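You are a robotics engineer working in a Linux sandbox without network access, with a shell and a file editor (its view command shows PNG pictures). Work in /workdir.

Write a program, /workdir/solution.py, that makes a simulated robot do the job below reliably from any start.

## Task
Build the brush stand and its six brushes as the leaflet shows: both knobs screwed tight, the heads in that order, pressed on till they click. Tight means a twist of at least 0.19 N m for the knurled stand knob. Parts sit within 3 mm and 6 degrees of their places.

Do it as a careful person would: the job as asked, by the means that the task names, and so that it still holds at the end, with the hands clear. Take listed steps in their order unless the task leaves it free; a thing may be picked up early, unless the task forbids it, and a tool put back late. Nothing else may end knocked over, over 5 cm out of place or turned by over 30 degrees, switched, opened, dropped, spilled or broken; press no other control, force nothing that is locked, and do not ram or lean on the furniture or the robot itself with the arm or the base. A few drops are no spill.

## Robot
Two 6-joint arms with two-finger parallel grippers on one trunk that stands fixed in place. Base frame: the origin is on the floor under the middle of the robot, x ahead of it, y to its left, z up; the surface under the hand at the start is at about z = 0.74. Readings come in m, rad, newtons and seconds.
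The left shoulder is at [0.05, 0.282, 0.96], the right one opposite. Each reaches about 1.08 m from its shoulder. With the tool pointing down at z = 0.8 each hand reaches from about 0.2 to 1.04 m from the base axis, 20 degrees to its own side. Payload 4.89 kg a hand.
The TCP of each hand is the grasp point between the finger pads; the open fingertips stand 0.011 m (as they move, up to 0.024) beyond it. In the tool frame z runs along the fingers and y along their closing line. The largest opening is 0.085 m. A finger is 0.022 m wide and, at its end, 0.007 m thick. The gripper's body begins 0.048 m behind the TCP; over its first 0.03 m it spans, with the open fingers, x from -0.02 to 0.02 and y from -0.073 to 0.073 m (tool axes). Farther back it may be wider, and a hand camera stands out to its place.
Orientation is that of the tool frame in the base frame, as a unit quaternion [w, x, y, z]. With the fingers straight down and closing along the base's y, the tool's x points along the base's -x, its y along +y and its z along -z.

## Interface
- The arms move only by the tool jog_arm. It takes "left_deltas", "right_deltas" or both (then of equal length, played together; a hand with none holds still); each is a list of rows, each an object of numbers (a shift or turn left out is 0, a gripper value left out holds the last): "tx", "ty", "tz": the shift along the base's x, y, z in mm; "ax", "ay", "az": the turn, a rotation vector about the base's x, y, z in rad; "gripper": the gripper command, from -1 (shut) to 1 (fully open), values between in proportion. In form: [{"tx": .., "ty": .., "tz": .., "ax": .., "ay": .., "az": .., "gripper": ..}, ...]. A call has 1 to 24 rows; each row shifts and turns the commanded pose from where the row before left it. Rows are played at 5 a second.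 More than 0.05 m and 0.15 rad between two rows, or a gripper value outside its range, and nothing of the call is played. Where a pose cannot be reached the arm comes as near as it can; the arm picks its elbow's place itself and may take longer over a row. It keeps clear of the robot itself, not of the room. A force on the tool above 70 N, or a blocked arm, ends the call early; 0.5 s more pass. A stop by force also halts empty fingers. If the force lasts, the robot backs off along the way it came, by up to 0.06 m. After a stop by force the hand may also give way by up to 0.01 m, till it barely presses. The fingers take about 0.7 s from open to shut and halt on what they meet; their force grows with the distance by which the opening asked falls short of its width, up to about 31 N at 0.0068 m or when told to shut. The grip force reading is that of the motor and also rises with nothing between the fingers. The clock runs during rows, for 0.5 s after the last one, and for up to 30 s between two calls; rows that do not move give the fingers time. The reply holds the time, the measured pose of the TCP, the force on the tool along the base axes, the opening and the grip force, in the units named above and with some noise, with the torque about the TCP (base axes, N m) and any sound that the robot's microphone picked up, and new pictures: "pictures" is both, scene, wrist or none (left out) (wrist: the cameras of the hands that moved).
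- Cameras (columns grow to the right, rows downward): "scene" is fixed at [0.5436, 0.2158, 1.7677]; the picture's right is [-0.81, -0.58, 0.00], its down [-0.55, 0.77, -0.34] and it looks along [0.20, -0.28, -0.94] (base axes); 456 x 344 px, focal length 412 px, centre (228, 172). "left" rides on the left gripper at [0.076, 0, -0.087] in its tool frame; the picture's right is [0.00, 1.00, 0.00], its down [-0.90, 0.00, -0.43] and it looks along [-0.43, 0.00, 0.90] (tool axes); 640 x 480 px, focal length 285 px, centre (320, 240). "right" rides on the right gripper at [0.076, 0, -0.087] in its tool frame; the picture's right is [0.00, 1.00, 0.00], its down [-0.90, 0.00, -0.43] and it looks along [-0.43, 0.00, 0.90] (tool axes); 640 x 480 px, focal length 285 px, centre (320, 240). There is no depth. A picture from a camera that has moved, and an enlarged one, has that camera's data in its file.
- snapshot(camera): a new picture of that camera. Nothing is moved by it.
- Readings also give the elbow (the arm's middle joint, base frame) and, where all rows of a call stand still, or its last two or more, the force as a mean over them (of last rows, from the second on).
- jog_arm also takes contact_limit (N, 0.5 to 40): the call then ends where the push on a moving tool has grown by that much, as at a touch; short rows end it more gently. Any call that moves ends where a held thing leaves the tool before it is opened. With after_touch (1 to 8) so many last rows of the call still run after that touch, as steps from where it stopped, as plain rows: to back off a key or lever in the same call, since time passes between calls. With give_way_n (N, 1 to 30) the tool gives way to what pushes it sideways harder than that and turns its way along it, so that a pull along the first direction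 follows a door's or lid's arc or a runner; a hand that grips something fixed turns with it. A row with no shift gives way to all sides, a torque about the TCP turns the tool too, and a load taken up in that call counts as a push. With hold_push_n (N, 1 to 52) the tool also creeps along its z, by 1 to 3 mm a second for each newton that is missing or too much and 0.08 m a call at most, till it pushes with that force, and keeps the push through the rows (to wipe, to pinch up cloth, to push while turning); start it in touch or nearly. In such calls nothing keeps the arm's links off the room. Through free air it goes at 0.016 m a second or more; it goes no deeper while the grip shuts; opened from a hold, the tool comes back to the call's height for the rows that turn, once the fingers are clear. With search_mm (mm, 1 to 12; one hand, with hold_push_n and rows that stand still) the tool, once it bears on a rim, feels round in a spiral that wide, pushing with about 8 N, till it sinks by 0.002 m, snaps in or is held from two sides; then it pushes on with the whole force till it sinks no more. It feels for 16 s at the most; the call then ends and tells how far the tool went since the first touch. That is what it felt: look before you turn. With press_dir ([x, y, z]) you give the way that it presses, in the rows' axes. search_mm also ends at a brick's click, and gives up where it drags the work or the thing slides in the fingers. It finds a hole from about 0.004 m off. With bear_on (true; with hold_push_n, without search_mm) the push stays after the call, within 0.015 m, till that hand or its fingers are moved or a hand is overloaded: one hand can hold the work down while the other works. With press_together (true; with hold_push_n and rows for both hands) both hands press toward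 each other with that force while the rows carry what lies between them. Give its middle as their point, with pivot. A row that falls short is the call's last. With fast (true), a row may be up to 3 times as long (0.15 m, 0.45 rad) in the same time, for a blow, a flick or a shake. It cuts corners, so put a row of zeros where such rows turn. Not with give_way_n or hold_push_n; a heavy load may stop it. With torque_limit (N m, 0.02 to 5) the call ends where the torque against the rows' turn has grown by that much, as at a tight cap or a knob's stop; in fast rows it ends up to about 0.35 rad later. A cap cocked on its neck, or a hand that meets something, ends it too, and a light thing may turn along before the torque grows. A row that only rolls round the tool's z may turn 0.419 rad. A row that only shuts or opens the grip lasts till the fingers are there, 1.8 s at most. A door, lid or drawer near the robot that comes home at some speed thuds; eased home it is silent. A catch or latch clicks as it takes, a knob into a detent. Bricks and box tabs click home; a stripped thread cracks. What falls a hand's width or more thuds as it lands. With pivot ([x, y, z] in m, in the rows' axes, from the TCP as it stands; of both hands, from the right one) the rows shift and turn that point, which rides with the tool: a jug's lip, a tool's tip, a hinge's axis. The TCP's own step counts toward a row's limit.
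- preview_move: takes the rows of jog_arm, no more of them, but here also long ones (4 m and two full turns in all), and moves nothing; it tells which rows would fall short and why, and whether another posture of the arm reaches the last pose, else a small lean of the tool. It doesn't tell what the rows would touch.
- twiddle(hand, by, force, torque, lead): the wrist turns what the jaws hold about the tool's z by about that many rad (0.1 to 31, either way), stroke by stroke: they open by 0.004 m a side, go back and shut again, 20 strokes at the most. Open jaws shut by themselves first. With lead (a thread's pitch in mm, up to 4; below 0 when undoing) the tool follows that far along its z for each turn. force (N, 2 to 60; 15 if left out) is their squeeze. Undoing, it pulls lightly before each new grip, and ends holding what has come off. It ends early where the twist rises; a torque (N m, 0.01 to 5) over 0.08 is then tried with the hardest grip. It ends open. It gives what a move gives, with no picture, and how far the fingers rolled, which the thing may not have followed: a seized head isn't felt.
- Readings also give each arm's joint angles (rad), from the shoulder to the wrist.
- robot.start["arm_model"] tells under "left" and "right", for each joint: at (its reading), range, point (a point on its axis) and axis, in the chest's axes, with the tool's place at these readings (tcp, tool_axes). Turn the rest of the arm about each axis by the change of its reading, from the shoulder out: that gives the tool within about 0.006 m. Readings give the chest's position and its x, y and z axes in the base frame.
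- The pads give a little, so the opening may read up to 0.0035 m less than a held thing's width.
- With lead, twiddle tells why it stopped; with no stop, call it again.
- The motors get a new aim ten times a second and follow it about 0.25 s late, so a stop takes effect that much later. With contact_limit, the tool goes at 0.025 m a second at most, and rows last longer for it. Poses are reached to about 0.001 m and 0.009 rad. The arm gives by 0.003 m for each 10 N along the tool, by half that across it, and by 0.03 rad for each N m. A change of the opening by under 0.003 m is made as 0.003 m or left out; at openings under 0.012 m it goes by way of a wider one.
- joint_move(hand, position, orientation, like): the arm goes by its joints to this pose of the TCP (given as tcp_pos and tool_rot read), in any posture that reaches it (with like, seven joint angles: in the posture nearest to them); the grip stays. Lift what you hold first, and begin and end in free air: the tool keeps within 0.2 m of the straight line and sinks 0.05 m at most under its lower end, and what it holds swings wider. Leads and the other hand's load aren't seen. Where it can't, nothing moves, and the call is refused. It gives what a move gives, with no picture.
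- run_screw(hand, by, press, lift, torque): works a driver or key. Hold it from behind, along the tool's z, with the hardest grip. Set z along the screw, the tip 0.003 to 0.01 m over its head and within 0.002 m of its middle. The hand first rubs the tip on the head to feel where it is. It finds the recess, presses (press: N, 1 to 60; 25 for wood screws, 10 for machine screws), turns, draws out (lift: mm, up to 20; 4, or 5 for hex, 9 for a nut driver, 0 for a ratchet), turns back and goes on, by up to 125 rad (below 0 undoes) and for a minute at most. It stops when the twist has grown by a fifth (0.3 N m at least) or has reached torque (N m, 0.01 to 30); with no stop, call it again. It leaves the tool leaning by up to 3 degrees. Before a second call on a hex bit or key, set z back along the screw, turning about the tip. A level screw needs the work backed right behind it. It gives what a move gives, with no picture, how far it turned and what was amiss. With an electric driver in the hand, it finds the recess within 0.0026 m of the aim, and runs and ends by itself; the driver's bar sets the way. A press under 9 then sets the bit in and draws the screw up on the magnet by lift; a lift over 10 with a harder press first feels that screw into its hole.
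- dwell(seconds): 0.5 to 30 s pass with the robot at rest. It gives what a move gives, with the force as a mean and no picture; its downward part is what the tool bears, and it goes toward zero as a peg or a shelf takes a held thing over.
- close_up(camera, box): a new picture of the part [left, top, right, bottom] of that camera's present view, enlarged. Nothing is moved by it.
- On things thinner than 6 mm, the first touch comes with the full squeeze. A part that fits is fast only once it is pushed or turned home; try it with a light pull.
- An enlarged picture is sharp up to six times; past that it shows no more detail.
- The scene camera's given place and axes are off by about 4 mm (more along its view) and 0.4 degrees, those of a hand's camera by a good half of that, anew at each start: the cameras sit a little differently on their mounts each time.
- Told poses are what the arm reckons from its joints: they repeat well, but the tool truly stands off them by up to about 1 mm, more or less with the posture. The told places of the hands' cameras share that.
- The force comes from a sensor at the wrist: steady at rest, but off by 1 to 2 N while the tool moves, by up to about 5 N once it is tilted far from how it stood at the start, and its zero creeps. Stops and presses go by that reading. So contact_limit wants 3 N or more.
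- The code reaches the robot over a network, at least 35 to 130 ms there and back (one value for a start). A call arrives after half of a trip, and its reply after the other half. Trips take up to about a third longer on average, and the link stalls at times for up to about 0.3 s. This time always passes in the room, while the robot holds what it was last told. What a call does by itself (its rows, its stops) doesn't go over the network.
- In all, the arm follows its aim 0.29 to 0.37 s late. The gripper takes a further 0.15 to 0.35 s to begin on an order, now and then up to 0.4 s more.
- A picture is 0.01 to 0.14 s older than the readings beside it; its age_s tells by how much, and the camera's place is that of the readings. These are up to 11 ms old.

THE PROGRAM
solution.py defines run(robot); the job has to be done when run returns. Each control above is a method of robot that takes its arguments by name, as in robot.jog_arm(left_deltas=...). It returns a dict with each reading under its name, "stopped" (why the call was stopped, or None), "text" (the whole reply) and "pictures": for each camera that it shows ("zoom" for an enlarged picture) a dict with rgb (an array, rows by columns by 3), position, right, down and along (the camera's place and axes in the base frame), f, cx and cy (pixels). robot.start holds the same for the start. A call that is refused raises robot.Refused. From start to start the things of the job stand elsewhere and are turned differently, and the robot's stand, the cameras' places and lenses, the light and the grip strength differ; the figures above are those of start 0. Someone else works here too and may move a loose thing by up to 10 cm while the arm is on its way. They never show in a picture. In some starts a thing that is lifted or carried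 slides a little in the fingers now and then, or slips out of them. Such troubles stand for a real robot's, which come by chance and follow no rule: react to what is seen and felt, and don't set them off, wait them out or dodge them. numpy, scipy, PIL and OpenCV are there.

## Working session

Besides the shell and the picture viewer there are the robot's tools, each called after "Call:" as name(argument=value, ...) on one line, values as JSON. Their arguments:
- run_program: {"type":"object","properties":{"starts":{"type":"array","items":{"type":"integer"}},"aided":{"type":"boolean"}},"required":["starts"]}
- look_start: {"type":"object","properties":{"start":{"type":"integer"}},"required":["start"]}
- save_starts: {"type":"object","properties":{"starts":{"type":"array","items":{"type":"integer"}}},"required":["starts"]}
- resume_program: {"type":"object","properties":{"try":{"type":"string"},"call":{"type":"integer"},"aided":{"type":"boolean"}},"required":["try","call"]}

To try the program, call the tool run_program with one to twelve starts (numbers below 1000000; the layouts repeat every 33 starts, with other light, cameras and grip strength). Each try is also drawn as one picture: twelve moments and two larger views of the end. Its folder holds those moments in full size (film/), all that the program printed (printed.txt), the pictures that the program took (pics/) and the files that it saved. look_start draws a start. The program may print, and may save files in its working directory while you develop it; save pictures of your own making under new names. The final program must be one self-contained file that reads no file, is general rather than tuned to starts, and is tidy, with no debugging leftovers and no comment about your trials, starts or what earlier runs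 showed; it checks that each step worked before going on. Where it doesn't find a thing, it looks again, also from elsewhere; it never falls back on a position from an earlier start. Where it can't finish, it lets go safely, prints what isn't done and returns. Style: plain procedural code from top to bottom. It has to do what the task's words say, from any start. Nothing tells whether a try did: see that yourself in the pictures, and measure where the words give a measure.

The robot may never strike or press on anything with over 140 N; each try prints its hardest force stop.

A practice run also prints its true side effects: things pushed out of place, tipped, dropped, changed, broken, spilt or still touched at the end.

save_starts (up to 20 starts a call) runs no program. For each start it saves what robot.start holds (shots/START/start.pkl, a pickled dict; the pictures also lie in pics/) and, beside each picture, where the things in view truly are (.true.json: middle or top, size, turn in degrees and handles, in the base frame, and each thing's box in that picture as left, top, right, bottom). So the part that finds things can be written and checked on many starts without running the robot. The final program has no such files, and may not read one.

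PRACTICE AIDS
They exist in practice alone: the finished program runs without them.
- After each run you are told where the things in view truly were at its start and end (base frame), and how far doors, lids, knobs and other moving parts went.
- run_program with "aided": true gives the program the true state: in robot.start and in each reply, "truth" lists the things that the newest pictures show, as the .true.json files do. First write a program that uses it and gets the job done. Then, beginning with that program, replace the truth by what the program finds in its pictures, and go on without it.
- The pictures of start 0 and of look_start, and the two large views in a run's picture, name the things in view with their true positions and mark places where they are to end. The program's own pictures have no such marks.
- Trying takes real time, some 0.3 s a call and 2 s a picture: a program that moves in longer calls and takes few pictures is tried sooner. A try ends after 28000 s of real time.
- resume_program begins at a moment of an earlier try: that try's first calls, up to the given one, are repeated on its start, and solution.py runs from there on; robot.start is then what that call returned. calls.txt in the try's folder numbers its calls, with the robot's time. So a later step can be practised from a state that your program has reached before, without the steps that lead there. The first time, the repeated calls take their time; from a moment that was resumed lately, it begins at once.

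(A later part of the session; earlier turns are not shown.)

```bash
cd /workdir; cat src/3_move.py src/4_find.py
```

```text
# ---------------------------------------------------------------- Moving

ROBOT = {"clicks": 0, "upset": False}
STAND = {hand: np.eye(4) for hand in SIDE}
MOUNT = {hand: np.eye(4) for hand in SIDE}
WHITE = {hand: np.full(3, 180, np.float32) for hand in SIDE}
EYES = {hand: hand for hand in SIDE}
PARTS = []
HELD = {}


class Setback(Exception):
    """A step went wrong in a way that a new attempt may get round."""


def call(control, **arguments):
    try:
        reply = getattr(ROBOT["controls"], control)(**arguments)
    except ROBOT["controls"].Refused as refusal:
        raise Setback(f"{control} was refused: {refusal}")
    if "left_tcp_pos" in reply:
        ROBOT["reply"] = reply
        ROBOT["clicks"] += "snap" in reply["text"]
    return reply


def tool(hand):
    w, x, y, z = ROBOT["reply"][hand + "_tool_rot"]
    told = pose_of(1000 * np.array(ROBOT["reply"][hand + "_tcp_pos"]), Rotation.from_quat([x, y, z, w]).as_matrix())
    return inverse(STAND[hand]) @ told


def opening(hand):
    return 1000 * ROBOT["reply"][hand + "_opening"]


def posture(hand, pose):
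    """For a tool pose: the reach to spare, the wrist's roll, and the places of the three wrist joints."""
    base = moved(inverse(STAND[hand]), np.multiply(ARM_BASE, (1, SIDE[hand], 1)))
    along = pose[:3, 2]
    wrist = pose[:3, 3] - TOOL * along
    out = wrist - base
    bearing = np.arctan2(out[1], out[0]) + SIDE[hand] * np.arcsin(min(ARM_OFFSET / np.hypot(*out[:2]), 1))
    across = np.array([-np.sin(bearing), np.cos(bearing), 0])
    back = unit(np.cross(across, along))
    forearm_end = wrist + WRIST * back + SIDE[hand] * ARM_OFFSET * across
    roll = np.arctan2(np.cross(back, pose[:3, 0]) @ along, back @ pose[:3, 0])
    spare = UPPER_ARM + FOREARM - np.linalg.norm(forearm_end - base)
    return spare, roll, np.array([wrist, wrist + WRIST * back, forearm_end])


def reach(hand, pose):
    """The reach to spare at a pose; below zero where the arm cannot take it."""
    spare, roll, _ = posture(hand, pose)
    return min(spare, 100 * (MOST_ROLL - abs(roll)), 380 - spare)


def drawn_in(hand, pose):
    """The pose, drawn toward the arm's base if it is out of reach."""
    inward = unit((moved(inverse(STAND[hand]), np.multiply(ARM_BASE, (1, SIDE[hand], 1))) - pose[:3, 3]) * (1, 1, 0))
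    while posture(hand, pose)[0] < 4:
        pose = shifted(pose, 2 * inward)
    return pose


def course(hand, start, goal):
    """Poses, a row apart, along a straight way on which the wrist's roll stays within its range."""
    rolls = posture(hand, start)[1], posture(hand, goal)[1]
    distance = np.linalg.norm(goal[:3, 3] - start[:3, 3])
    swing = np.arccos(np.clip(start[:3, 2] @ goal[:3, 2], -1, 1))
    count = int(max(distance / 45, (np.hypot(swing, rolls[1] - rolls[0]) + distance / 900) / 0.13)) + 1
    poses = []
    for share in np.arange(1, count) / count:
        along = unit(start[:3, 2] * (1 - share) + goal[:3, 2] * share)
        side = unit(np.cross(along, start[:3, 0]))
        pose = pose_of(start[:3, 3] * (1 - share) + goal[:3, 3] * share, np.column_stack([np.cross(side, along), side, along]))
        missing = rolls[0] * (1 - share) + rolls[1] * share - posture(hand, pose)[1]
        poses.append(drawn_in(hand, pose @ motion([0, 0, 0, 0, 0, missing])))
    return poses + [goal]


def row(hand, shift=(0, 0, 0), rotation=(0, 0, 0)):
    numbers = [*STAND[hand][:3, :3] @ shift, *STAND[hand][:3, :3] @ rotation]
    return dict(zip(("tx", "ty", "tz", "ax", "ay", "az"), map(float, numbers)))


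def play(hand, rows, **options):
    for first in range(0, len(rows), 24):
        reply = call("jog_arm", **{hand + "_deltas": rows[first:first + 24]}, **options)
        if reply["stopped"]:
            break
    return reply


def follow(hand, poses, width=None):
    """Moves through the poses in free air, opening to a width on the way, and comes to rest."""
    rows = []
    for start, goal in zip([tool(hand)] + poses, poses):
        shift = goal[:3, 3] - start[:3, 3]
        rotation = Rotation.from_matrix(goal[:3, :3] @ start[:3, :3].T).as_rotvec()
        count = int(max(np.linalg.norm(shift) / 49, np.linalg.norm(rotation) / 0.148)) + 1
        rows += [row(hand, shift / count, rotation / count) for _ in range(count)]
    if width is not None:
        rows[len(rows) // 2]["gripper"] = float(np.clip(width / 42.5 - 1, -1, 1))
    stopped = play(hand, rows + [row(hand)] * 2)["stopped"]
    if not stopped and np.linalg.norm(poses[-1][:3, 3] - tool(hand)[:3, 3]) > 6:
        call("dwell", seconds=1)
    if stopped or np.linalg.norm(poses[-1][:3, 3] - tool(hand)[:3, 3]) > 9:
        raise Setback(f"the {hand} hand did not get where it was sent ({stopped or 'it fell short'})")


def slide(hand, shift):
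    play(hand, [row(hand, shift)])


def feel(hand, shift, force=5, step=4):
    """Moves until the push on the tool has grown by that force, and tells whether it did."""
    count = int(np.linalg.norm(shift) / step) + 1
    return bool(play(hand, [row(hand, np.divide(shift, count))] * count, contact_limit=force)["stopped"])


def press(hand, force):
    play(hand, [row(hand)] * 4, hold_push_n=force, press_dir=[0, 0, -1])


def set_jaws(hand, width):
    play(hand, [{"gripper": float(np.clip(width / 42.5 - 1, -1, 1))}])


# ---------------------------------------------------------------- Keeping clear

@functools.cache
def beads(kind):
    """A part as a string of balls: their middles and radii."""
    if kind == "rail":
        return np.linspace((0, -160, -10), (0, 160, -10), 28), np.full(28, 18.5)
    corners = SHAPES[kind]["corners"]
    heights, rings = np.unique(corners[:, 2], return_inverse=True)
    radii = np.zeros(len(heights))
    np.maximum.at(radii, rings, np.hypot(corners[:, 0], corners[:, 1]))
    stops = np.linspace(0, heights[-1], int(heights[-1] / 5) + 1)
    return stops[:, None] * Z, np.interp(stops, heights, radii)


def obstacles(parts):
    """The fixtures, the leaning leaflet and the parts, each as boxes that stand on the table."""
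    boxes = FIXTURES + [(0, 0, 2000, 2000, 0, TABLE)]
    foot = max([LEAFLET_FOOT] + [moved(part["pose"], SHAPES[part["kind"]]["corners"])[:, 0].max() for part in PARTS
                                 if part["pose"][0, 3] > 100 and abs(part["pose"][1, 3]) < LEAFLET_HALF_WIDTH + 40])
    slope = [0, 5, 10, 20, 30, 45, 60, 80, 100, 130, 160, 200]
    boxes += [(foot + 200 + near, 0, 200, LEAFLET_HALF_WIDTH, 0, TABLE + 1.2 * far) for near, far in zip(slope, slope[1:])]
    for part in parts:
        middles, radii = beads(part["kind"])
        middles = moved(part["pose"], middles)
        tops = middles[:, 2] + radii * (1 if part["kind"] == "rail" else np.hypot(*part["pose"][:2, 2]))
        boxes += [(*middle[:2], 0, 0, radius, top) for middle, radius, top in zip(middles, radii, tops)]
    return np.array(boxes, float)


def distances(points, boxes):
    """Level distances from each point to each box."""
    gaps = np.maximum(abs(points[:, None, :2] - boxes[:, :2]) - boxes[:, 2:4], 0)
    return np.hypot(gaps[..., 0], gaps[..., 1]) - boxes[:, 4]


def headroom(points, boxes, margin):
    """How far the points may sink before one meets a box that is within the margin to its side."""
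    points = points[points[:, 2] <= max(boxes[:, 5].max() + 40, points[:, 2].min())]
    low, high = points.min(axis=0), points.max(axis=0)
    near = np.all(abs((low + high)[:2] / 2 - boxes[:, :2]) < (high - low)[:2] / 2 + boxes[:, 2:4] + boxes[:, 4:5] + np.max(margin), axis=1)
    heights = points[:, 2:] - boxes[near, 5]
    return np.where(distances(points, boxes[near]) <= np.reshape(margin, (-1, 1, 1)), heights, 999).min(axis=(1, 2))


def ground(point):
    boxes = np.array([BASE_BOX, MAT_BOX])
    return max([TABLE, *boxes[distances(point[None], boxes)[0] <= 0, 5]])


@functools.cache
def hand_points(width):
    """Points on the hand's skin, in tool axes; all but the pads are given 3 mm more."""
    points = []
    for low, high in gripper_boxes(width):
        spacing, more = (5.5, 0) if high[2] > 0 else (13, 3)
        counts = np.ceil((high - low) / spacing).astype(int)
        cells = np.array([cell for cell in np.ndindex(*counts + 1) if 0 in cell or any(counts == cell)])
        points.append(low - more + cells / counts * (high - low + 2 * more))
    return np.vstack(points)


def body_points(hand, pose, width, load=np.zeros((0, 3))):
    """Points on the hand, on its load and under the wrist's joints, at a tool pose."""
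    under = posture(hand, pose)[2][:, None] + np.array([(0, 0, -65), (45, 0, -50), (-45, 0, -50), (0, 45, -50), (0, -45, -50)])
    return np.vstack([moved(pose, hand_points(round(width))), moved(pose, load), *under])


def travel(hand, goal, width=None, load=np.zeros((0, 3)), lowest=-999):
    """Goes up, across and down to the goal, no higher than the things on the way ask for."""
    start, boxes = tool(hand), obstacles(PARTS)
    widest = max(opening(hand), width or 0)
    level = max(lowest, min(start[2, 3], goal[2, 3]))
    for _ in range(6):
        ends = [drawn_in(hand, shifted(pose, max(level - pose[2, 3], 0) * Z)) for pose in (start, goal)]
        across = course(hand, *ends)
        halves = [shifted(a, (b[:3, 3] - a[:3, 3]) * share) for a, b in zip(ends[:1] + across, across) for share in (0.33, 0.67)]
        room = min(headroom(body_points(hand, pose, widest, load), boxes, 12)[0] for pose in across[:-1] + halves)
        if room > 10:
            break
        level += 14 - room
    legs = [course(hand, start, ends[0]), across, course(hand, ends[1], goal)]
    raised = [ends[0][2, 3] > start[2, 3] + 1, True, ends[1][2, 3] > goal[2, 3] + 1]
    poses = [pose for leg, needed in zip(legs, raised) if needed for pose in leg + 2 * leg[-1:]]
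    follow(hand, poses[:-3] + [goal], width)


def park(hand):
    home = inverse(STAND[hand]) @ pose_of((560, 470 * SIDE[hand], 1010), pointing(0, 0))
    if np.linalg.norm(home[:3, 3] - tool(hand)[:3, 3]) > 20:
        travel(hand, home, 85, lowest=min(home[2, 3], tool(hand)[2, 3] + 60))


def other(hand):
    return "left" if hand == "right" else "right"


def make_room(hand):
    park(other(hand))


# ---------------------------------------------------------------- Finding the stand and the parts

def develop(picture):
    """Balances a picture's colours and places its camera by what is known of that hand now."""
    hand = picture["hand"]
    rgb = picture["raw"] / WHITE[hand]
    picture.update(rgb=rgb, hsv=cv2.cvtColor(cv2.GaussianBlur(rgb, (0, 0), 0.8), cv2.COLOR_RGB2HSV), maps={},
                   camera=inverse(STAND[hand]) @ picture["told"] @ MOUNT[hand])
    return picture


def photograph(hand, spot=None, span=None):
    """A picture by the hand's camera: all of its view, or enlarged to a span of mm round a spot."""
    if spot is None:
        shot = call("snapshot", camera=hand)["pictures"][hand]
    else:
        point = moved(inverse(tool(hand) @ pose_of(CAMERA_PLACE, CAMERA_AXES) @ MOUNT[hand]), spot)
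        size = np.array([640, 480]) * np.clip(span * 285 / max(point[2], 50) / 480, 1 / 6, 1)
        corner = np.clip(project({"f": 285, "centre": (320, 240)}, point) - size / 2, 0, (640, 480) - size)
        shot = call("close_up", camera=hand, box=[*map(float, corner), *map(float, corner + size)])["pictures"]["zoom"]
    axes = Rotation.from_matrix(np.column_stack([shot["right"], shot["down"], shot["along"]])).as_matrix()
    return develop({"hand": hand, "raw": np.asarray(shot["rgb"], np.float32), "f": shot["f"], "opening": opening(hand),
                    "holding": hand in HELD, "centre": np.array([shot["cx"], shot["cy"]]), "told": pose_of(1000 * np.array(shot["position"]), axes)})


def viewing(spot, heading, tilt, distance):
    """The tool pose from which the camera sees the spot at that distance, clear of the fingers."""
    axes = pointing(heading, tilt)
    sight = axes @ CAMERA_AXES @ unit(np.array([0, -0.1, 1]))
    return pose_of(np.subtract(spot, distance * sight + axes @ CAMERA_PLACE), axes)


def look_from(hand, spot, heading, tilt, distance):
    pose = drawn_in(hand, viewing(spot, heading, tilt, distance))
    room = headroom(body_points(hand, pose, 85), obstacles(PARTS), 15)[0]
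    travel(hand, drawn_in(hand, shifted(pose, max(20 - room, 0) * Z)), 85)


def base_in(picture):
    """Where the row of dark holes in the marble lies in a picture, and how well it shows."""
    xs, ys = np.arange(600, 1000.0), np.arange(-450, 450.0)
    cells = np.stack([*np.meshgrid(xs, ys, indexing="ij"), np.full((len(xs), len(ys)), 740 - TABLE)], axis=-1)
    points = moved(inverse(picture["told"]), cells)
    grey = sample(picture["rgb"].mean(axis=2), project(picture, points)) * in_view(picture, points.reshape(-1, 3)).reshape(cells.shape[:2])
    spot = cv2.blur(grey, (5, 5))
    around = np.sort([np.roll(spot, step, axis) for step in (-14, 14) for axis in (0, 1)], axis=0)[0]
    dark = np.clip((around - spot) / np.percentile(grey, 90), 0, 0.3)
    best = 0, None
    for yaw in range(-12, 13):
        holes = np.rint([turn(Z, yaw) @ (y * Y) for y in HANDLE_HOLES + POST_HOLES]).astype(int)
        score = np.mean([np.roll(dark, -hole[:2], (0, 1)) for hole in holes], axis=0) / 0.3
        if score.max() > best[0]:
            best = score.max(), pose_of(cells[np.unravel_index(score.argmax(), score.shape)], turn(Z, yaw))
    return best


def find_base():
    for (x, y), hand in itertools.product(((700, 80), (760, 200), (660, -20)), sorted(set(EYES.values()))):
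        make_room(hand)
        follow(hand, course(hand, tool(hand), pose_of((x, SIDE[hand] * y, 1040), pointing(0, 0))))
        score, pose = base_in(photograph(hand))
        if score > 0.6:
            STAND.update(left=pose, right=pose)
            PARTS[:] = [{"kind": kind, "pose": pose_of(place), "score": 1, "built": False} for kind, place in RACKED]
            return hand
    raise Setback("the marble base was not found")


def calibrate(hand):
    """Measures, from the base's holes seen from several sides, where the stand is and how the camera sits."""
    side, pictures = SIDE[hand], []
    make_room(hand)
    for x, y, heading, tilt in CALIBRATION_VIEWS:
        look_from(hand, (x, side * y, 0), side * heading, tilt, 200)
        pictures.append(photograph(hand, (x, side * y, 0), 200))
    marble = np.array([(x, y, 0) for x in (-28, -16, 16, 28) for y in range(-140, 140, 5)])
    shades = []
    for picture in pictures:
        points = moved(inverse(picture["camera"]), marble)
        shades.append(sample(picture["raw"], project(picture, points))[in_view(picture, points)])
    WHITE[hand] = np.percentile(np.vstack(shades), 70, axis=0).astype(np.float32)
    pictures = [develop(picture) for picture in pictures]

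    def stand(x):
        return STAND[hand] @ motion([*x[6:9], 0, 0, x[9]])

    x = fit_edges("base", pictures, lambda x, picture: inverse(picture["told"] @ motion(x)) @ stand(x),
                  [2.5, 2.5, 4, 0.005, 0.005, 0.005, 5, 5, 3, 0.02], 9, np.zeros(10))
    STAND[hand], MOUNT[hand] = stand(x), motion(x)
    return np.median([contrast(develop(picture), "base", np.eye(4))[0] for picture in pictures]) > 0.3


def loose(*kinds):
    return [part for part in PARTS if not part["built"] and (part["kind"] in kinds or not kinds)]


def others(part):
    return [known for known in PARTS if known is not part]


def forget(part):
    PARTS[:] = others(part)


def place_of(part):
    return middle(part["kind"], part["pose"])


def apart(part, another):
    return np.linalg.norm(place_of(part) - place_of(another))


def centre(part):
    return moved(part["pose"], SHAPES[part["kind"]]["corners"][:, 2].max() / 2 * Z)


def picture_of(hand, part):
    return photograph(hand, centre(part), SHAPES[part["kind"]]["size"] + 50)


def plain(part):
    """Whether a part shows well enough to be believed. On the stand there is little to mistake it for."""
    needed = {"knob": 0.7, "handle": 0.65, "rail": 0.35}.get(part["kind"], 0.5)
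    return part["score"] > (min(needed, 0.42) if part["score"] and np.all(abs(centre(part) - (0, 0, 80)) < (6, 165, 70)) else needed)


def accounted_for(picture, place):
    """Whether the line of sight to a place passes through a part that is well known."""
    eye = picture["camera"][:3, 3]
    for part in PARTS:
        middles, radii = beads(part["kind"])
        misses = np.linalg.norm(np.cross(moved(part["pose"], middles) - eye, unit(place - eye)), axis=1)
        if part["score"] > 0.8 and part["kind"] != "rail" and np.any(misses < radii + 2):
            return True
    return False


def scan(hand, kinds):
    """Notes the parts of these kinds, all of one first colour, that the camera sees from where it is."""
    shape, wide = SHAPES[kinds[0]], photograph(hand)
    for place in patches(wide, shape["colours"][0]):
        if not accounted_for(wide, place):
            picture = photograph(hand, place, max(135, 1.6 * shape["size"]))
            place = min(patches(picture, shape["colours"][0]) or [place], key=lambda near: np.linalg.norm(near - place))
            part = max((recognise(picture, kind, place) for kind in kinds), key=lambda part: part["score"])
            if plain(part):
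                same = [known for known in PARTS if apart(part, known) < 14 or known["kind"] == part["kind"]
                        and (apart(part, known) < 22 or part["kind"] in HEADS + ["rail"])]
                if all(part["score"] > known["score"] and not known["built"] for known in same):
                    for known in same:
                        forget(known)
                    PARTS.append(part | {"built": False})


def survey(hand, kinds, enough, swing=0):
    """Looks over the hand's side of the work area, until enough is found."""
    side, looking = SIDE[hand], EYES[hand]
    for x, y, heading, tilt in SURVEY_VIEWS:
        if not enough():
            heading, tilt = (heading, tilt) if looking == hand else (45, 25)
            make_room(looking)
            look_from(looking, (x, side * y, MAT), side * heading + swing, tilt, 350)
            scan(looking, kinds)


def nearer_hand(spot):
    return "left" if moved(STAND["left"], spot)[1] > 0 else "right"


def search(kind, last_seen):
    """Looks for a part round where it was last seen, then all over the work area, twice."""
    kinds = HEADS + ["knob"] if SHAPES[kind]["colours"][0] == "gold" else [kind]
    hand, known = nearer_hand(last_seen), len(loose(kind))

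    def found():
        return len(loose(kind)) > known

    for heading in (0, 70, -70):
        if not found():
            make_room(EYES[hand])
            look_from(EYES[hand], (*last_seen[:2], MAT), heading, 5, 320)
            scan(EYES[hand], kinds)
    for swing, looking in itertools.product((0, 50), (hand, other(hand))):
        survey(looking, kinds, found, swing)
    if not loose(kind):
        raise Setback(f"no {kind} was found")


def viewpoints(hand, part):
    """The two tool poses, well apart, from which the hand's camera best sees a part."""
    spot, all_boxes, in_the_way = centre(part), obstacles(PARTS), obstacles(others(part))
    marks, views = moved(part["pose"], beads(part["kind"])[0][::2]), []
    stands = [*itertools.product((-10, 10, 30), (190, 250, 320)), (30, 420), (42, 420)]
    for heading, (tilt, distance) in itertools.product(range(-150, 151, 30), stands):
        pose = viewing(spot, heading, tilt, distance)
        if reach(hand, pose) > 5 and headroom(body_points(hand, pose, 85), all_boxes, 12)[0] > 20:
            eye = moved(pose, CAMERA_PLACE)
            hidden = np.mean([headroom(np.linspace(mark, eye, 30)[1:], in_the_way, 2)[0] < 0 for mark in marks])
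            ray = unit(spot - eye)
            along = abs(ray @ part["pose"][:3, 2])
            slant = max(0.6 - along, 0) if part["kind"] in ("knob", "rail") else max(along - 0.7, 0)
            views.append((6 * hidden + 6 * slant + distance / 120 + abs(heading) / 150, ray, pose))
    pairs = [(a[0] + b[0] + 12 * max(a[1] @ b[1] - 0.75, 0), a[2], b[2]) for a, b in itertools.combinations(views, 2)]
    if not pairs:
        raise Setback(f"the {hand} hand cannot get a look at the {part['kind']}")
    return sorted(min(pairs, key=lambda pair: pair[0])[1:], key=lambda pose: np.linalg.norm(pose[:3] - tool(hand)[:3]))


def levelled(kind, pose):
    """A round part's pose with its y level; one that all but stands on the ground is taken to stand straight."""
    along = pose[:3, 2]
    if kind in ("post", "rail"):
        return pose
    spot, lean = middle(kind, pose), np.degrees(np.arccos(np.clip(along[2], -1, 1)))
    if kind == "knob" and abs(along[2]) > 0.99:
        lean = 180 * (along[2] < 0)
    if kind == "knob" and lean in (0, 180) and abs(spot[2] - 9 - ground(spot)) < 2:
        spot[2] = ground(spot) + 9
    return resting(kind, spot, leaning(np.degrees(np.arctan2(along[1], along[0])), lean))


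def inspect(hand, part):
    """Measures a part for a hand, and its loose neighbours, from two sides; tells whether it is there."""
    kind, looking, pictures = part["kind"], EYES[hand], []
    make_room(looking)
    for pose in viewpoints(looking, part):
        travel(looking, pose, 85)
        pictures.append(picture_of(looking, part))
    for near in loose("knob", *HEADS):
        if near is not part and apart(near, part) < 60:
            pose, score = refine(near["kind"], near["pose"], pictures, LYING_SPREAD, span=14)
            if score > 0.75:
                near["pose"] = levelled(near["kind"], pose)
    if part["built"] or kind == "rail" or kind in ("post", "handle") and part["pose"][2, 2] > 0.9:
        fits = [refine(kind, part["pose"], pictures, [2, 2, 2, 0.02, 0.02, 0.03])]
    else:
        guesses = [part] + [recognise(picture, kind, place_of(part)) for picture in pictures]
        fits = [refine(kind, guess["pose"], pictures, LYING_SPREAD, span=14) for guess in guesses if guess["score"]]
    pose, part["score"] = max(fits, key=lambda fit: fit[1])
    if kind == "knob" and not part["built"] and sum(hole_on_top(picture, pose) for picture in pictures) > 0:
        pose = pose @ pose_of(18 * Z, turn(Y, 180))
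    if plain(part):
        part.update(pose=levelled(kind, pose), measured=hand)
    return plain(part)
```

```bash
cd /workdir; cat src/5_plan.py src/6_handle.py
```

```text
# ---------------------------------------------------------------- Planning grips

@functools.cache
def spins(kind):
    """The turns about its axis after which a part is the same."""
    return [pose_of(axes=turn(Z, angle)) for angle in range(0, 360, {"post": 90, "rail": 180}.get(kind, 10))]


def clear(hand, pose, width, boxes, margin=1.5):
    return headroom(body_points(hand, pose, width), boxes, margin)[0] > 1.1


def reachable(hand, pose, lift):
    return min(reach(hand, pose), reach(hand, shifted(pose, lift * Z)))


def awkwardness(hand, pose):
    """A cost for a tool pose: it grows with the turn and tilt of the closing line, as the reach runs out, and for a
    hand that cannot see."""
    blind = 3 * (EYES[hand] != hand)
    return np.arccos(np.clip(pose[1, 1], -1, 1)) / 4 + 4 * abs(pose[2, 1]) + 10 / (max(reach(hand, pose), 0) + 10) + blind


@functools.cache
def crossings(kind, for_fitting):
    """Tool poses in a part's frame that have the fingers either side of it and the TCP level with its axis, each
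    with a cost and the width between the fingers. Any that holds it will do for shifting a part."""
    (tilts, heights), held, size = GRIPS[kind], SHAPES[kind]["width"], SHAPES[kind]["corners"][:, 2].max()
    middles, radii = beads(kind)
    stations = [(height, held) for height in heights]
    if not for_fitting and kind == "knob":
        tilts, stations = (45, 135, 0, 30, 55, 125, 150, 15, 165, 90, 180), [(9, held)]
    elif not for_fitting and kind in HEADS:
        tilts = (80, 65, 95, 50, 110, 125)
        stations = [(height, 2 * radii[abs(middles[:, 2] - height) < 11].max())
                    for height in (5, 0, -4, 12, middles[radii[7:].argmax() + 7, 2])]
    elif not for_fitting and kind != "rail":
        tilts, stations = (80, 65, 95, 50, 110, 125), [(size / 2, held), (size / 4, held)]
    ways = [(0.3 * first + 0.4 * second, pose_of(height * Z, pointing(90 * (kind == "rail"), tilt)), width)
            for first, tilt in enumerate(tilts) for second, (height, width) in enumerate(stations)]
    if not for_fitting and kind == "knob":
        # Held toward the near end, it can be tipped by a quarter turn without the pads meeting the ground.
        ways = [(cost, shifted(pose, -5 * np.sign(round(pose[2, 2], 2)) * Z), width) for cost, pose, width in ways]
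    if not for_fitting and size < 72 and kind != "rail":
        ways += [(3 + abs(aside) / 5, pose_of((0, aside, size / 2), np.column_stack([Y, Z, X])), size) for aside in (0, 5, -5)]
    flips = [pose_of(axes=turn(Z, angle)) for angle in ((0,) if for_fitting else (0, 180))]
    return [(cost, spin @ pose @ flip, width) for cost, pose, width in ways for spin in spins(kind) for flip in flips]


def grips(hand, part, boxes, for_fitting, margin=1.5):
    """Yields ways to take a part without touching the boxes, best first."""
    kind, options = part["kind"], []
    for cost, crossing, held in crossings(kind, for_fitting):
        pose = part["pose"] @ crossing
        if pose[2, 2] < -0.4 and abs(pose[2, 1]) < 0.6 and reach(hand, pose) > -15:
            options.append((cost + awkwardness(hand, pose), pose, held))
    depths = (8, 6.5, 5.5, 4.5, 3.5)
    if for_fitting and kind != "rail" and part["pose"][2, 2] > 0.9:
        depths = (13, 10, 8) if kind == "knob" else (16, 12)
    elif kind in ("post", "handle"):
        depths += (2, 0.5, -1, -2.5, -4)
    for cost, crossing, held in sorted(options, key=lambda option: option[0]):
        # A slanting pad reaches past the part's axis with its corner.
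        slant = crossing[:3, :3].T @ part["pose"][:3, 2]
        poses = [shifted(crossing, (depth - fingertip(held)) * crossing[:3, 2]) for depth in depths
                 if depth > 3 or depth * abs(slant[0]) + 11 * abs(slant[2]) > 4.5]
        poses = [pose for pose in poses if reachable(hand, pose, 45) > 3]
        if not poses or not clear(hand, poses[-1], held, boxes, margin):
            continue
        lengthwise = abs(crossing[:3, 1] @ part["pose"][:3, 2]) > 0.9
        around = boxes if lengthwise else np.vstack([boxes, obstacles([part])])
        for pose, width in itertools.product(poses, held + np.array([14, 9, 3 + 2 * margin, 22])):
            if width < 85 and clear(hand, pose, width, around, margin) and clear(hand, pose, held, boxes, margin):
                yield {"hand": hand, "cost": cost, "grip": inverse(pose) @ part["pose"], "held": held, "width": width}
                break


def placing(kind, way, target, boxes):
    """The best of the target's like poses in which a part so held can be set, and its cost; None if none."""
    hand, options = way["hand"], []
    for spin in spins(kind):
        pose = target @ spin @ inverse(way["grip"])
        if pose[2, 2] < -0.2 and reachable(hand, pose, 75 if kind == "handle" else 35) > 3:
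            options.append((awkwardness(hand, pose), target @ spin, pose))
    for cost, like, pose in sorted(options, key=lambda option: option[0])[:9]:
        if all(clear(hand, pose, way["held"] + more, boxes, 1) for more in (4, 10)):
            return like, cost
    return None


def plan_fitting(part, target, hands):
    """The best way to take a part straight to its target; None if there is none."""
    boxes, ways = obstacles(others(part)), []
    for hand in hands:
        for way in itertools.islice(grips(hand, part, boxes, True), 12):
            placed = placing(part["kind"], way, target, boxes)
            if placed:
                ways.append(way | {"cost": way["cost"] + placed[1]})
                break
    return min(ways, key=lambda way: way["cost"], default=None)


def free_places(part, upright):
    """Yields poses, nearest first, in which a part could rest on the mat's open front, within both hands' reach."""
    kind, boxes = part["kind"], obstacles(PARTS)
    boxes, (middles, radii) = boxes[boxes[:, 5] > MAT], beads(kind)
    if upright:
        height, choices = SHAPES[kind]["middle"], [np.eye(3)]
    else:
        height = attitudes(kind)[0][0]
        choices = [leaning(heading, 85 if kind in HEADS else 90) for heading in (0, 45, -45, 90, -90, 180)]
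    spots = [np.array([x, y - STAND["left"][1, 3], MAT + height]) for x in (-165, -150, -80) for y in range(-210, 211, 15)]
    for room, spot in itertools.product((18, 9), sorted(spots, key=lambda spot: abs(spot[1] - part["pose"][1, 3]) / 3 + spot[0])):
        for pose in (resting(kind, spot, axes) for axes in choices):
            places = moved(pose, middles)
            if np.min(distances(places, boxes) - radii[:, None]) > room and np.all(distances(places, np.array([MAT_BOX]))[:, 0] <= 0) \
                    and places[:, 0].min() > -185:
                yield pose


def rests(part):
    """The lots of free places to try for a part, best first: a knob is stood up if it can be."""
    ways = {"knob": (True, False), "rail": (True,)}.get(part["kind"], (False,))
    return [list(itertools.islice(free_places(part, upright), 12)) for upright in ways]


def setting_down(part, way, places):
    """The first of the places on which a part so held can be set, from 1 mm above; None if none."""
    boxes = obstacles(others(part))
    for place in places:
        placed = placing(part["kind"], way, shifted(place, Z), boxes)
        if placed:
            return placed[0]
    return None


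def plan_shifting(part, hands):
    """The best way to move a part to a free place; None if there is none."""
    boxes, lots = obstacles(others(part)), rests(part)
    for margin in (1.5, 0.5):
        ways = [way for hand in hands for way in itertools.islice(grips(hand, part, boxes, False, margin), 30)]
        for places, way in itertools.product(lots, sorted(ways, key=lambda way: way["cost"])):
            place = setting_down(part, way, places)
            if place is not None:
                return way | {"place": place}
    return None


def can_be_taken(part, parts):
    return any(next(grips(hand, part, obstacles(parts), False), None) for hand in SIDE)


def pushers(part, direction, distance):
    """Yields the hands and tool poses from which shut fingers can push a part that far."""
    middles, radii = beads(part["kind"])
    places, boxes = moved(part["pose"], middles), obstacles(others(part))
    spot = np.average(places, axis=0, weights=radii ** 2)
    start = spot - (np.max((spot - places) @ direction + radii) + 17) * direction
    start[2] = max(ground(start), ground(spot)) + 3
    heading = np.degrees(np.arctan2(direction[1], direction[0]))
    for outward, roll, hand in itertools.product((0, 12, 25), (0, 180, 90, -90), SIDE):
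        axes = turn(Y, -outward) @ pointing(heading + roll, 0)
        pose = pose_of(start - fingertip(0) * axes[:, 2] + 0.2 * outward * Z, axes)
        path = [shifted(pose, step * direction) for step in np.linspace(0, distance + 6, 9)]
        if all(reachable(hand, step, 45) > 3 and clear(hand, step, 0, boxes) for step in path):
            yield hand, pose


def plan_pushing(part):
    """A way to push a part from where it cannot be taken to where it can, as (hand, tool pose, shift); None if none."""
    middles, radii = beads(part["kind"])
    places, walls = moved(part["pose"], middles), obstacles(others(part))
    walls = walls[walls[:, 5] > ground(centre(part)) + 2]
    gaps = np.min(distances(places, walls) - radii[:, None], axis=0)
    directions = [turn(Z, heading) @ X for heading in range(0, 360, 15)]
    directions.sort(key=lambda direction: -abs(direction @ part["pose"][:3, 2]))
    for distance, direction in itertools.product((25, 45, 70, 100), directions):
        path = [places + step * direction for step in np.linspace(5, distance, 8)]
        if all(np.all(np.min(distances(step, walls) - radii[:, None], axis=0) > np.minimum(gaps, 2) - 1.5) for step in path) \
                and ground(centre(part) + (distance + 15) * direction) == ground(centre(part)) \
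                and np.all(distances(path[-1], np.array([WORK_AREA])) <= 0) and path[-1][:, 0].min() > -215:
            pusher = next(pushers(part, direction, distance), None)
            if pusher and can_be_taken(part | {"pose": shifted(part["pose"], (distance - 6) * direction)}, others(part)):
                return *pusher, distance * direction
    return None


# ---------------------------------------------------------------- Taking and setting down

def measure(hand, part):
    """Has the hand measure a loose part; one that is no longer there is looked for."""
    if part.get("measured") != hand and not inspect(hand, part):
        forget(part)
        search(part["kind"], place_of(part))
        raise Setback(f"the {part['kind']} was not where it had been")


def prepare(part, plan):
    """The way to take a part that plan(hands) finds, once the hand that takes it has measured it; None if none."""
    way = plan(SIDE)
    first = way["hand"] if way else nearer_hand(place_of(part))
    for hand in (first, other(first)):
        if hand == first or plan([hand]):
            measure(hand, part)
            way = plan([hand])
            if way:
                return way
    return None


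def held_pose(way):
    return tool(way["hand"]) @ way["grip"]


def check_hold(way):
    if not -6 < opening(way["hand"]) - way["held"] < 4:
        raise Setback(f"the {way['hand']} hand does not hold the {way['part']['kind']}")


def doubt(part, trouble):
    """Gives up the attempt over what a picture suggests, unless the same doubt has twice come to nothing."""
    part["doubts"] = part.get("doubts", []) + [trouble]
    if part["doubts"].count(trouble) <= 2:
        raise Setback(f"the {part['kind']} {trouble}")


def last_look(hand, part):
    """Sees, from just above, whether a part still lies as it was measured."""
    pose, score = refine(part["kind"], part["pose"], [picture_of(hand, part)], [1.5, 1.5, 0.05, 0.002, 0.002, 0.03])
    drift = np.linalg.norm(pose[:3, 3] - part["pose"][:3, 3])
    if score < 0.55 * part["score"] or drift > 4:
        doubt(part, "seems to have moved")
    elif drift > 1.2 and part["kind"] in HEADS + ["knob"]:
        part["pose"] = pose


def grasp(part, way):
    """Closes the fingers on a part."""
    hand, kind, part["measured"] = way["hand"], part["kind"], None
    make_room(hand)
    travel(hand, shifted(part["pose"] @ inverse(way["grip"]), 45 * Z), way["width"])
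    if EYES[hand] == hand:
        last_look(hand, part)
    goal = part["pose"] @ inverse(way["grip"])
    follow(hand, [shifted(goal, 45 * Z)])
    if feel(hand, goal[:3, 3] - tool(hand)[:3, 3]):
        if tool(hand)[2, 3] > goal[2, 3] + 2.5:
            raise Setback(f"the fingers met something on their way to the {kind}")
        slide(hand, Z)
    set_jaws(hand, 0)
    # The pads centre and square the part, but leave it as it lay within their own plane.
    landing = inverse(tool(hand)) @ goal
    way.update(part=part, grip=motion([landing[0, 3], 0, landing[2, 3], 0, landing[0, 2], 0]) @ way["grip"])
    check_hold(way)
    forget(part)
    HELD[hand] = way


def look_at_grip(way):
    """Sees whether the part has slid down in the fingers, or the rail swung, and notes how it sits now."""
    hand, kind, before = way["hand"], way["part"]["kind"], held_pose(way)
    check_hold(way)
    if EYES[hand] != hand:
        return
    picture, closing = picture_of(hand, {"kind": kind, "pose": before}), tool(hand)[:3, 1]
    slip = max(np.arange(-3, 20.0), key=lambda slip: contrast(picture, kind, shifted(before, -slip * Z))[0] - 0.002 * abs(slip))
    ahead = unit(np.cross(closing, Z))
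    pivot = pose_of(moved(tool(hand), fingertip(way["held"]) * Z), np.column_stack([ahead, closing, np.cross(ahead, closing)]))
    spread = [0.05, 0.3, 1.5, 0.002, 0.02 if kind == "rail" else 0.001, 0.002]
    pose, score = refine(kind, shifted(before, -slip * Z), [picture], spread, pivot, 3.5)
    change = moved(pose, SHAPES[kind]["corners"]) - moved(before, SHAPES[kind]["corners"])
    if score < 0.25:
        doubt(way["part"], "does not seem to sit well in the fingers")
    elif change[:, 2].min() < -1.8 or change[:, 2].max() > 5:
        way["grip"] = inverse(tool(hand)) @ pose


def take(part, way):
    grasp(part, way)
    follow(way["hand"], [shifted(tool(way["hand"]), 45 * Z)])
    look_at_grip(way)


def carry(way, pose):
    """Brings the held part to a pose in free air."""
    kind = way["part"]["kind"]
    middles, radii = beads(kind)
    load = np.vstack([middles + side * radii[:, None] for side in (X, -X, Y, -Y)])
    travel(way["hand"], pose @ inverse(way["grip"]), load=moved(way["grip"], load))
    check_hold(way)


def aim(way, pose):
    """Brings the held part to a pose as exactly as the arm can. A swing of the wrist lets it land anew."""
    hand = way["hand"]
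    follow(hand, [pose @ inverse(way["grip"])])
    for _ in range(6):
        if way["part"]["kind"] != "rail" or abs(held_pose(way)[:3, 1] @ pose[:3, 0]) < 0.002:
            break
        goal = pose @ inverse(way["grip"])
        follow(hand, [pose_of(goal[:3, 3], turn(Z, 2.5) @ goal[:3, :3]), goal])
    miss = (pose[:3, 3] - held_pose(way)[:3, 3]) * (1, 1, 0)
    if np.linalg.norm(miss) > 0.5:
        slide(hand, miss)


def hops(pitch):
    """Level offsets in widening rings."""
    rings = [(0, 1), (1, 6), (1.9, 10)]
    return [radius * pitch * turn(Z, 360 * k / count) @ X for radius, count in rings for k in range(count)]


def lower_in(way, pose, entry, caught):
    """Lowers the held part toward a pose, into or onto what takes it. That begins at the entry's height, and the part
    is in once it is lower than caught. Where it meets a rim, it is lifted a little and tried beside."""
    hand, kind = way["hand"], way["part"]["kind"]
    carry(way, shifted(pose, (entry + 20 - pose[2, 3]) * Z))
    look_at_grip(way)
    level = entry + 8
    for hop in hops(1.1 if kind == "rail" else 1.5):
        trial = shifted(pose, hop + (level - pose[2, 3]) * Z)
        through_rail = kind == "handle" and level < entry - 25
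        if through_rail:
            # Its foot is swung about the rail's hole.
            trial = trial @ motion([0, 0, 0, *np.cross(hop, Z) @ pose[:3, :3] / (RAIL_TOP - 4 - level)])
        aim(way, trial)
        feel(hand, (pose[2, 3] - 3 - level) * Z, 5, 3 if kind == "handle" else 2)
        press(hand, 6 if kind in ("rail", "knob") else 10)
        check_hold(way)
        if held_pose(way)[2, 3] < caught:
            return
        level = held_pose(way)[2, 3] + 6
        slide(hand, 9 * Z)
        if kind != "handle" or level > entry - 25:
            look_at_grip(way)
    raise Setback(f"the {kind} did not go in")


def let_go(way, built=False, height=None):
    """Opens the fingers, draws them back and notes where the part is left; a built one is taken to be at its height."""
    hand, part, pose = way["hand"], way["part"], held_pose(way)
    if built:
        pose[2, 3] = height
    part.update(pose=levelled(part["kind"], pose), built=built, measured=None)
    del HELD[hand]
    PARTS.append(part)
    if built and part["kind"] != "knob":
        slide(hand, np.clip(0.4 * ROBOT["reply"][hand + "_wrist_force"][2], 0, 7) * Z)
    set_jaws(hand, way["held"] + 10)
    back = -tool(hand)[:3, 2] if pose[2, 2] > 0.9 else Z
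    follow(hand, [shifted(tool(hand), 40 * back)])


def set_down(way, pose):
    """Puts the held part down at a pose: on the ground, or in a rack."""
    rim = headroom(pose[None, :3, 3], obstacles([]), 0)[0]
    if rim < -5:
        lower_in(way, pose, pose[2, 3] - rim, pose[2, 3] + 5)
    else:
        carry(way, shifted(pose, 20 * Z))
        feel(way["hand"], -22 * Z, 4, 2)
    let_go(way)


def put_aside(way):
    """Puts down a part that could not be fitted: a loose one on a free place if there is one, else where it was.
    If that fails twice, it is lowered onto whatever is under it."""
    part, way["failures"] = way["part"], way.get("failures", 0) + 1
    if way["failures"] > 2:
        feel(way["hand"], (TABLE - tool(way["hand"])[2, 3]) * Z, 4)
        let_go(way)
    else:
        places = [setting_down(part, way, places) for places in rests(part) if part["kind"] in HEADS + ["knob"]]
        set_down(way, next((place for place in places if place is not None), part["pose"]))


def push(part, hand, pose, shift):
    """Pushes a part along the ground with the shut fingers."""
    make_room(hand)
    travel(hand, shifted(pose, 45 * Z), 0)
    part["measured"] = None
    if not feel(hand, pose[:3, 3] - tool(hand)[:3, 3]):
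        feel(hand, shift + 6 * unit(shift), 7)
        part["pose"] = shifted(part["pose"], (tool(hand)[:3, 3] - pose[:3, 3] - 6 * unit(shift)) * (1, 1, 0))
        slide(hand, -4 * unit(shift))
    follow(hand, [shifted(tool(hand), 45 * Z)])


def shift(part):
    """Moves a part to a free place if a hand can take it, and tells whether it did."""
    way = prepare(part, lambda hands: plan_shifting(part, hands))
    if way:
        take(part, way)
        set_down(way, way["place"])
    return bool(way)


def get_at(part):
    """Does one thing toward having a part where a hand can take it as it should: shifts it, or a neighbour that is
    in the way, or else pushes one of them. Tells whether there was anything to do."""
    near = sorted((known for known in loose("knob", *HEADS) if known is not part and apart(known, part) < 80),
                  key=lambda known: apart(known, part))
    if shift(part):
        return True
    if can_be_taken(part, [known for known in others(part) if not any(known is one for one in near)]):
        if any(shift(neighbour) for neighbour in near):
            return True
    for candidate in [part] + near:
        plan = not can_be_taken(candidate, others(candidate)) and plan_pushing(candidate)
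        if plan:
            push(candidate, *plan)
            return True
    return any(shift(neighbour) for neighbour in near)


def recover():
    """Brings both hands back to free air, empty. A part that has left the fingers is noted where it was last held."""
    for hand in SIDE:
        way = HELD.get(hand)
        if way and opening(hand) > 6:
            feel(hand, max(FITS[way["part"]["kind"]][0] + 10 - held_pose(way)[2, 3], 10) * Z, 15)
        if way and opening(hand) > 6:
            put_aside(way)
        elif way:
            del HELD[hand]
            PARTS.append(way["part"] | {"pose": held_pose(way), "measured": None})
        elif tool(hand)[2, 3] < 130:
            set_jaws(hand, opening(hand) + 6)
            feel(hand, 45 * Z, 10)
    ROBOT["upset"] = False


def persist(attempts, step, *arguments):
    """Repeats a step until it tells that it is done; tells whether it did."""
    for _ in range(attempts):
        try:
            if ROBOT["upset"]:
                recover()
            if step(*arguments):
                return True
        except Setback as setback:
            ROBOT["upset"] = True
            print(f"Setback: {setback}")
    return False
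```

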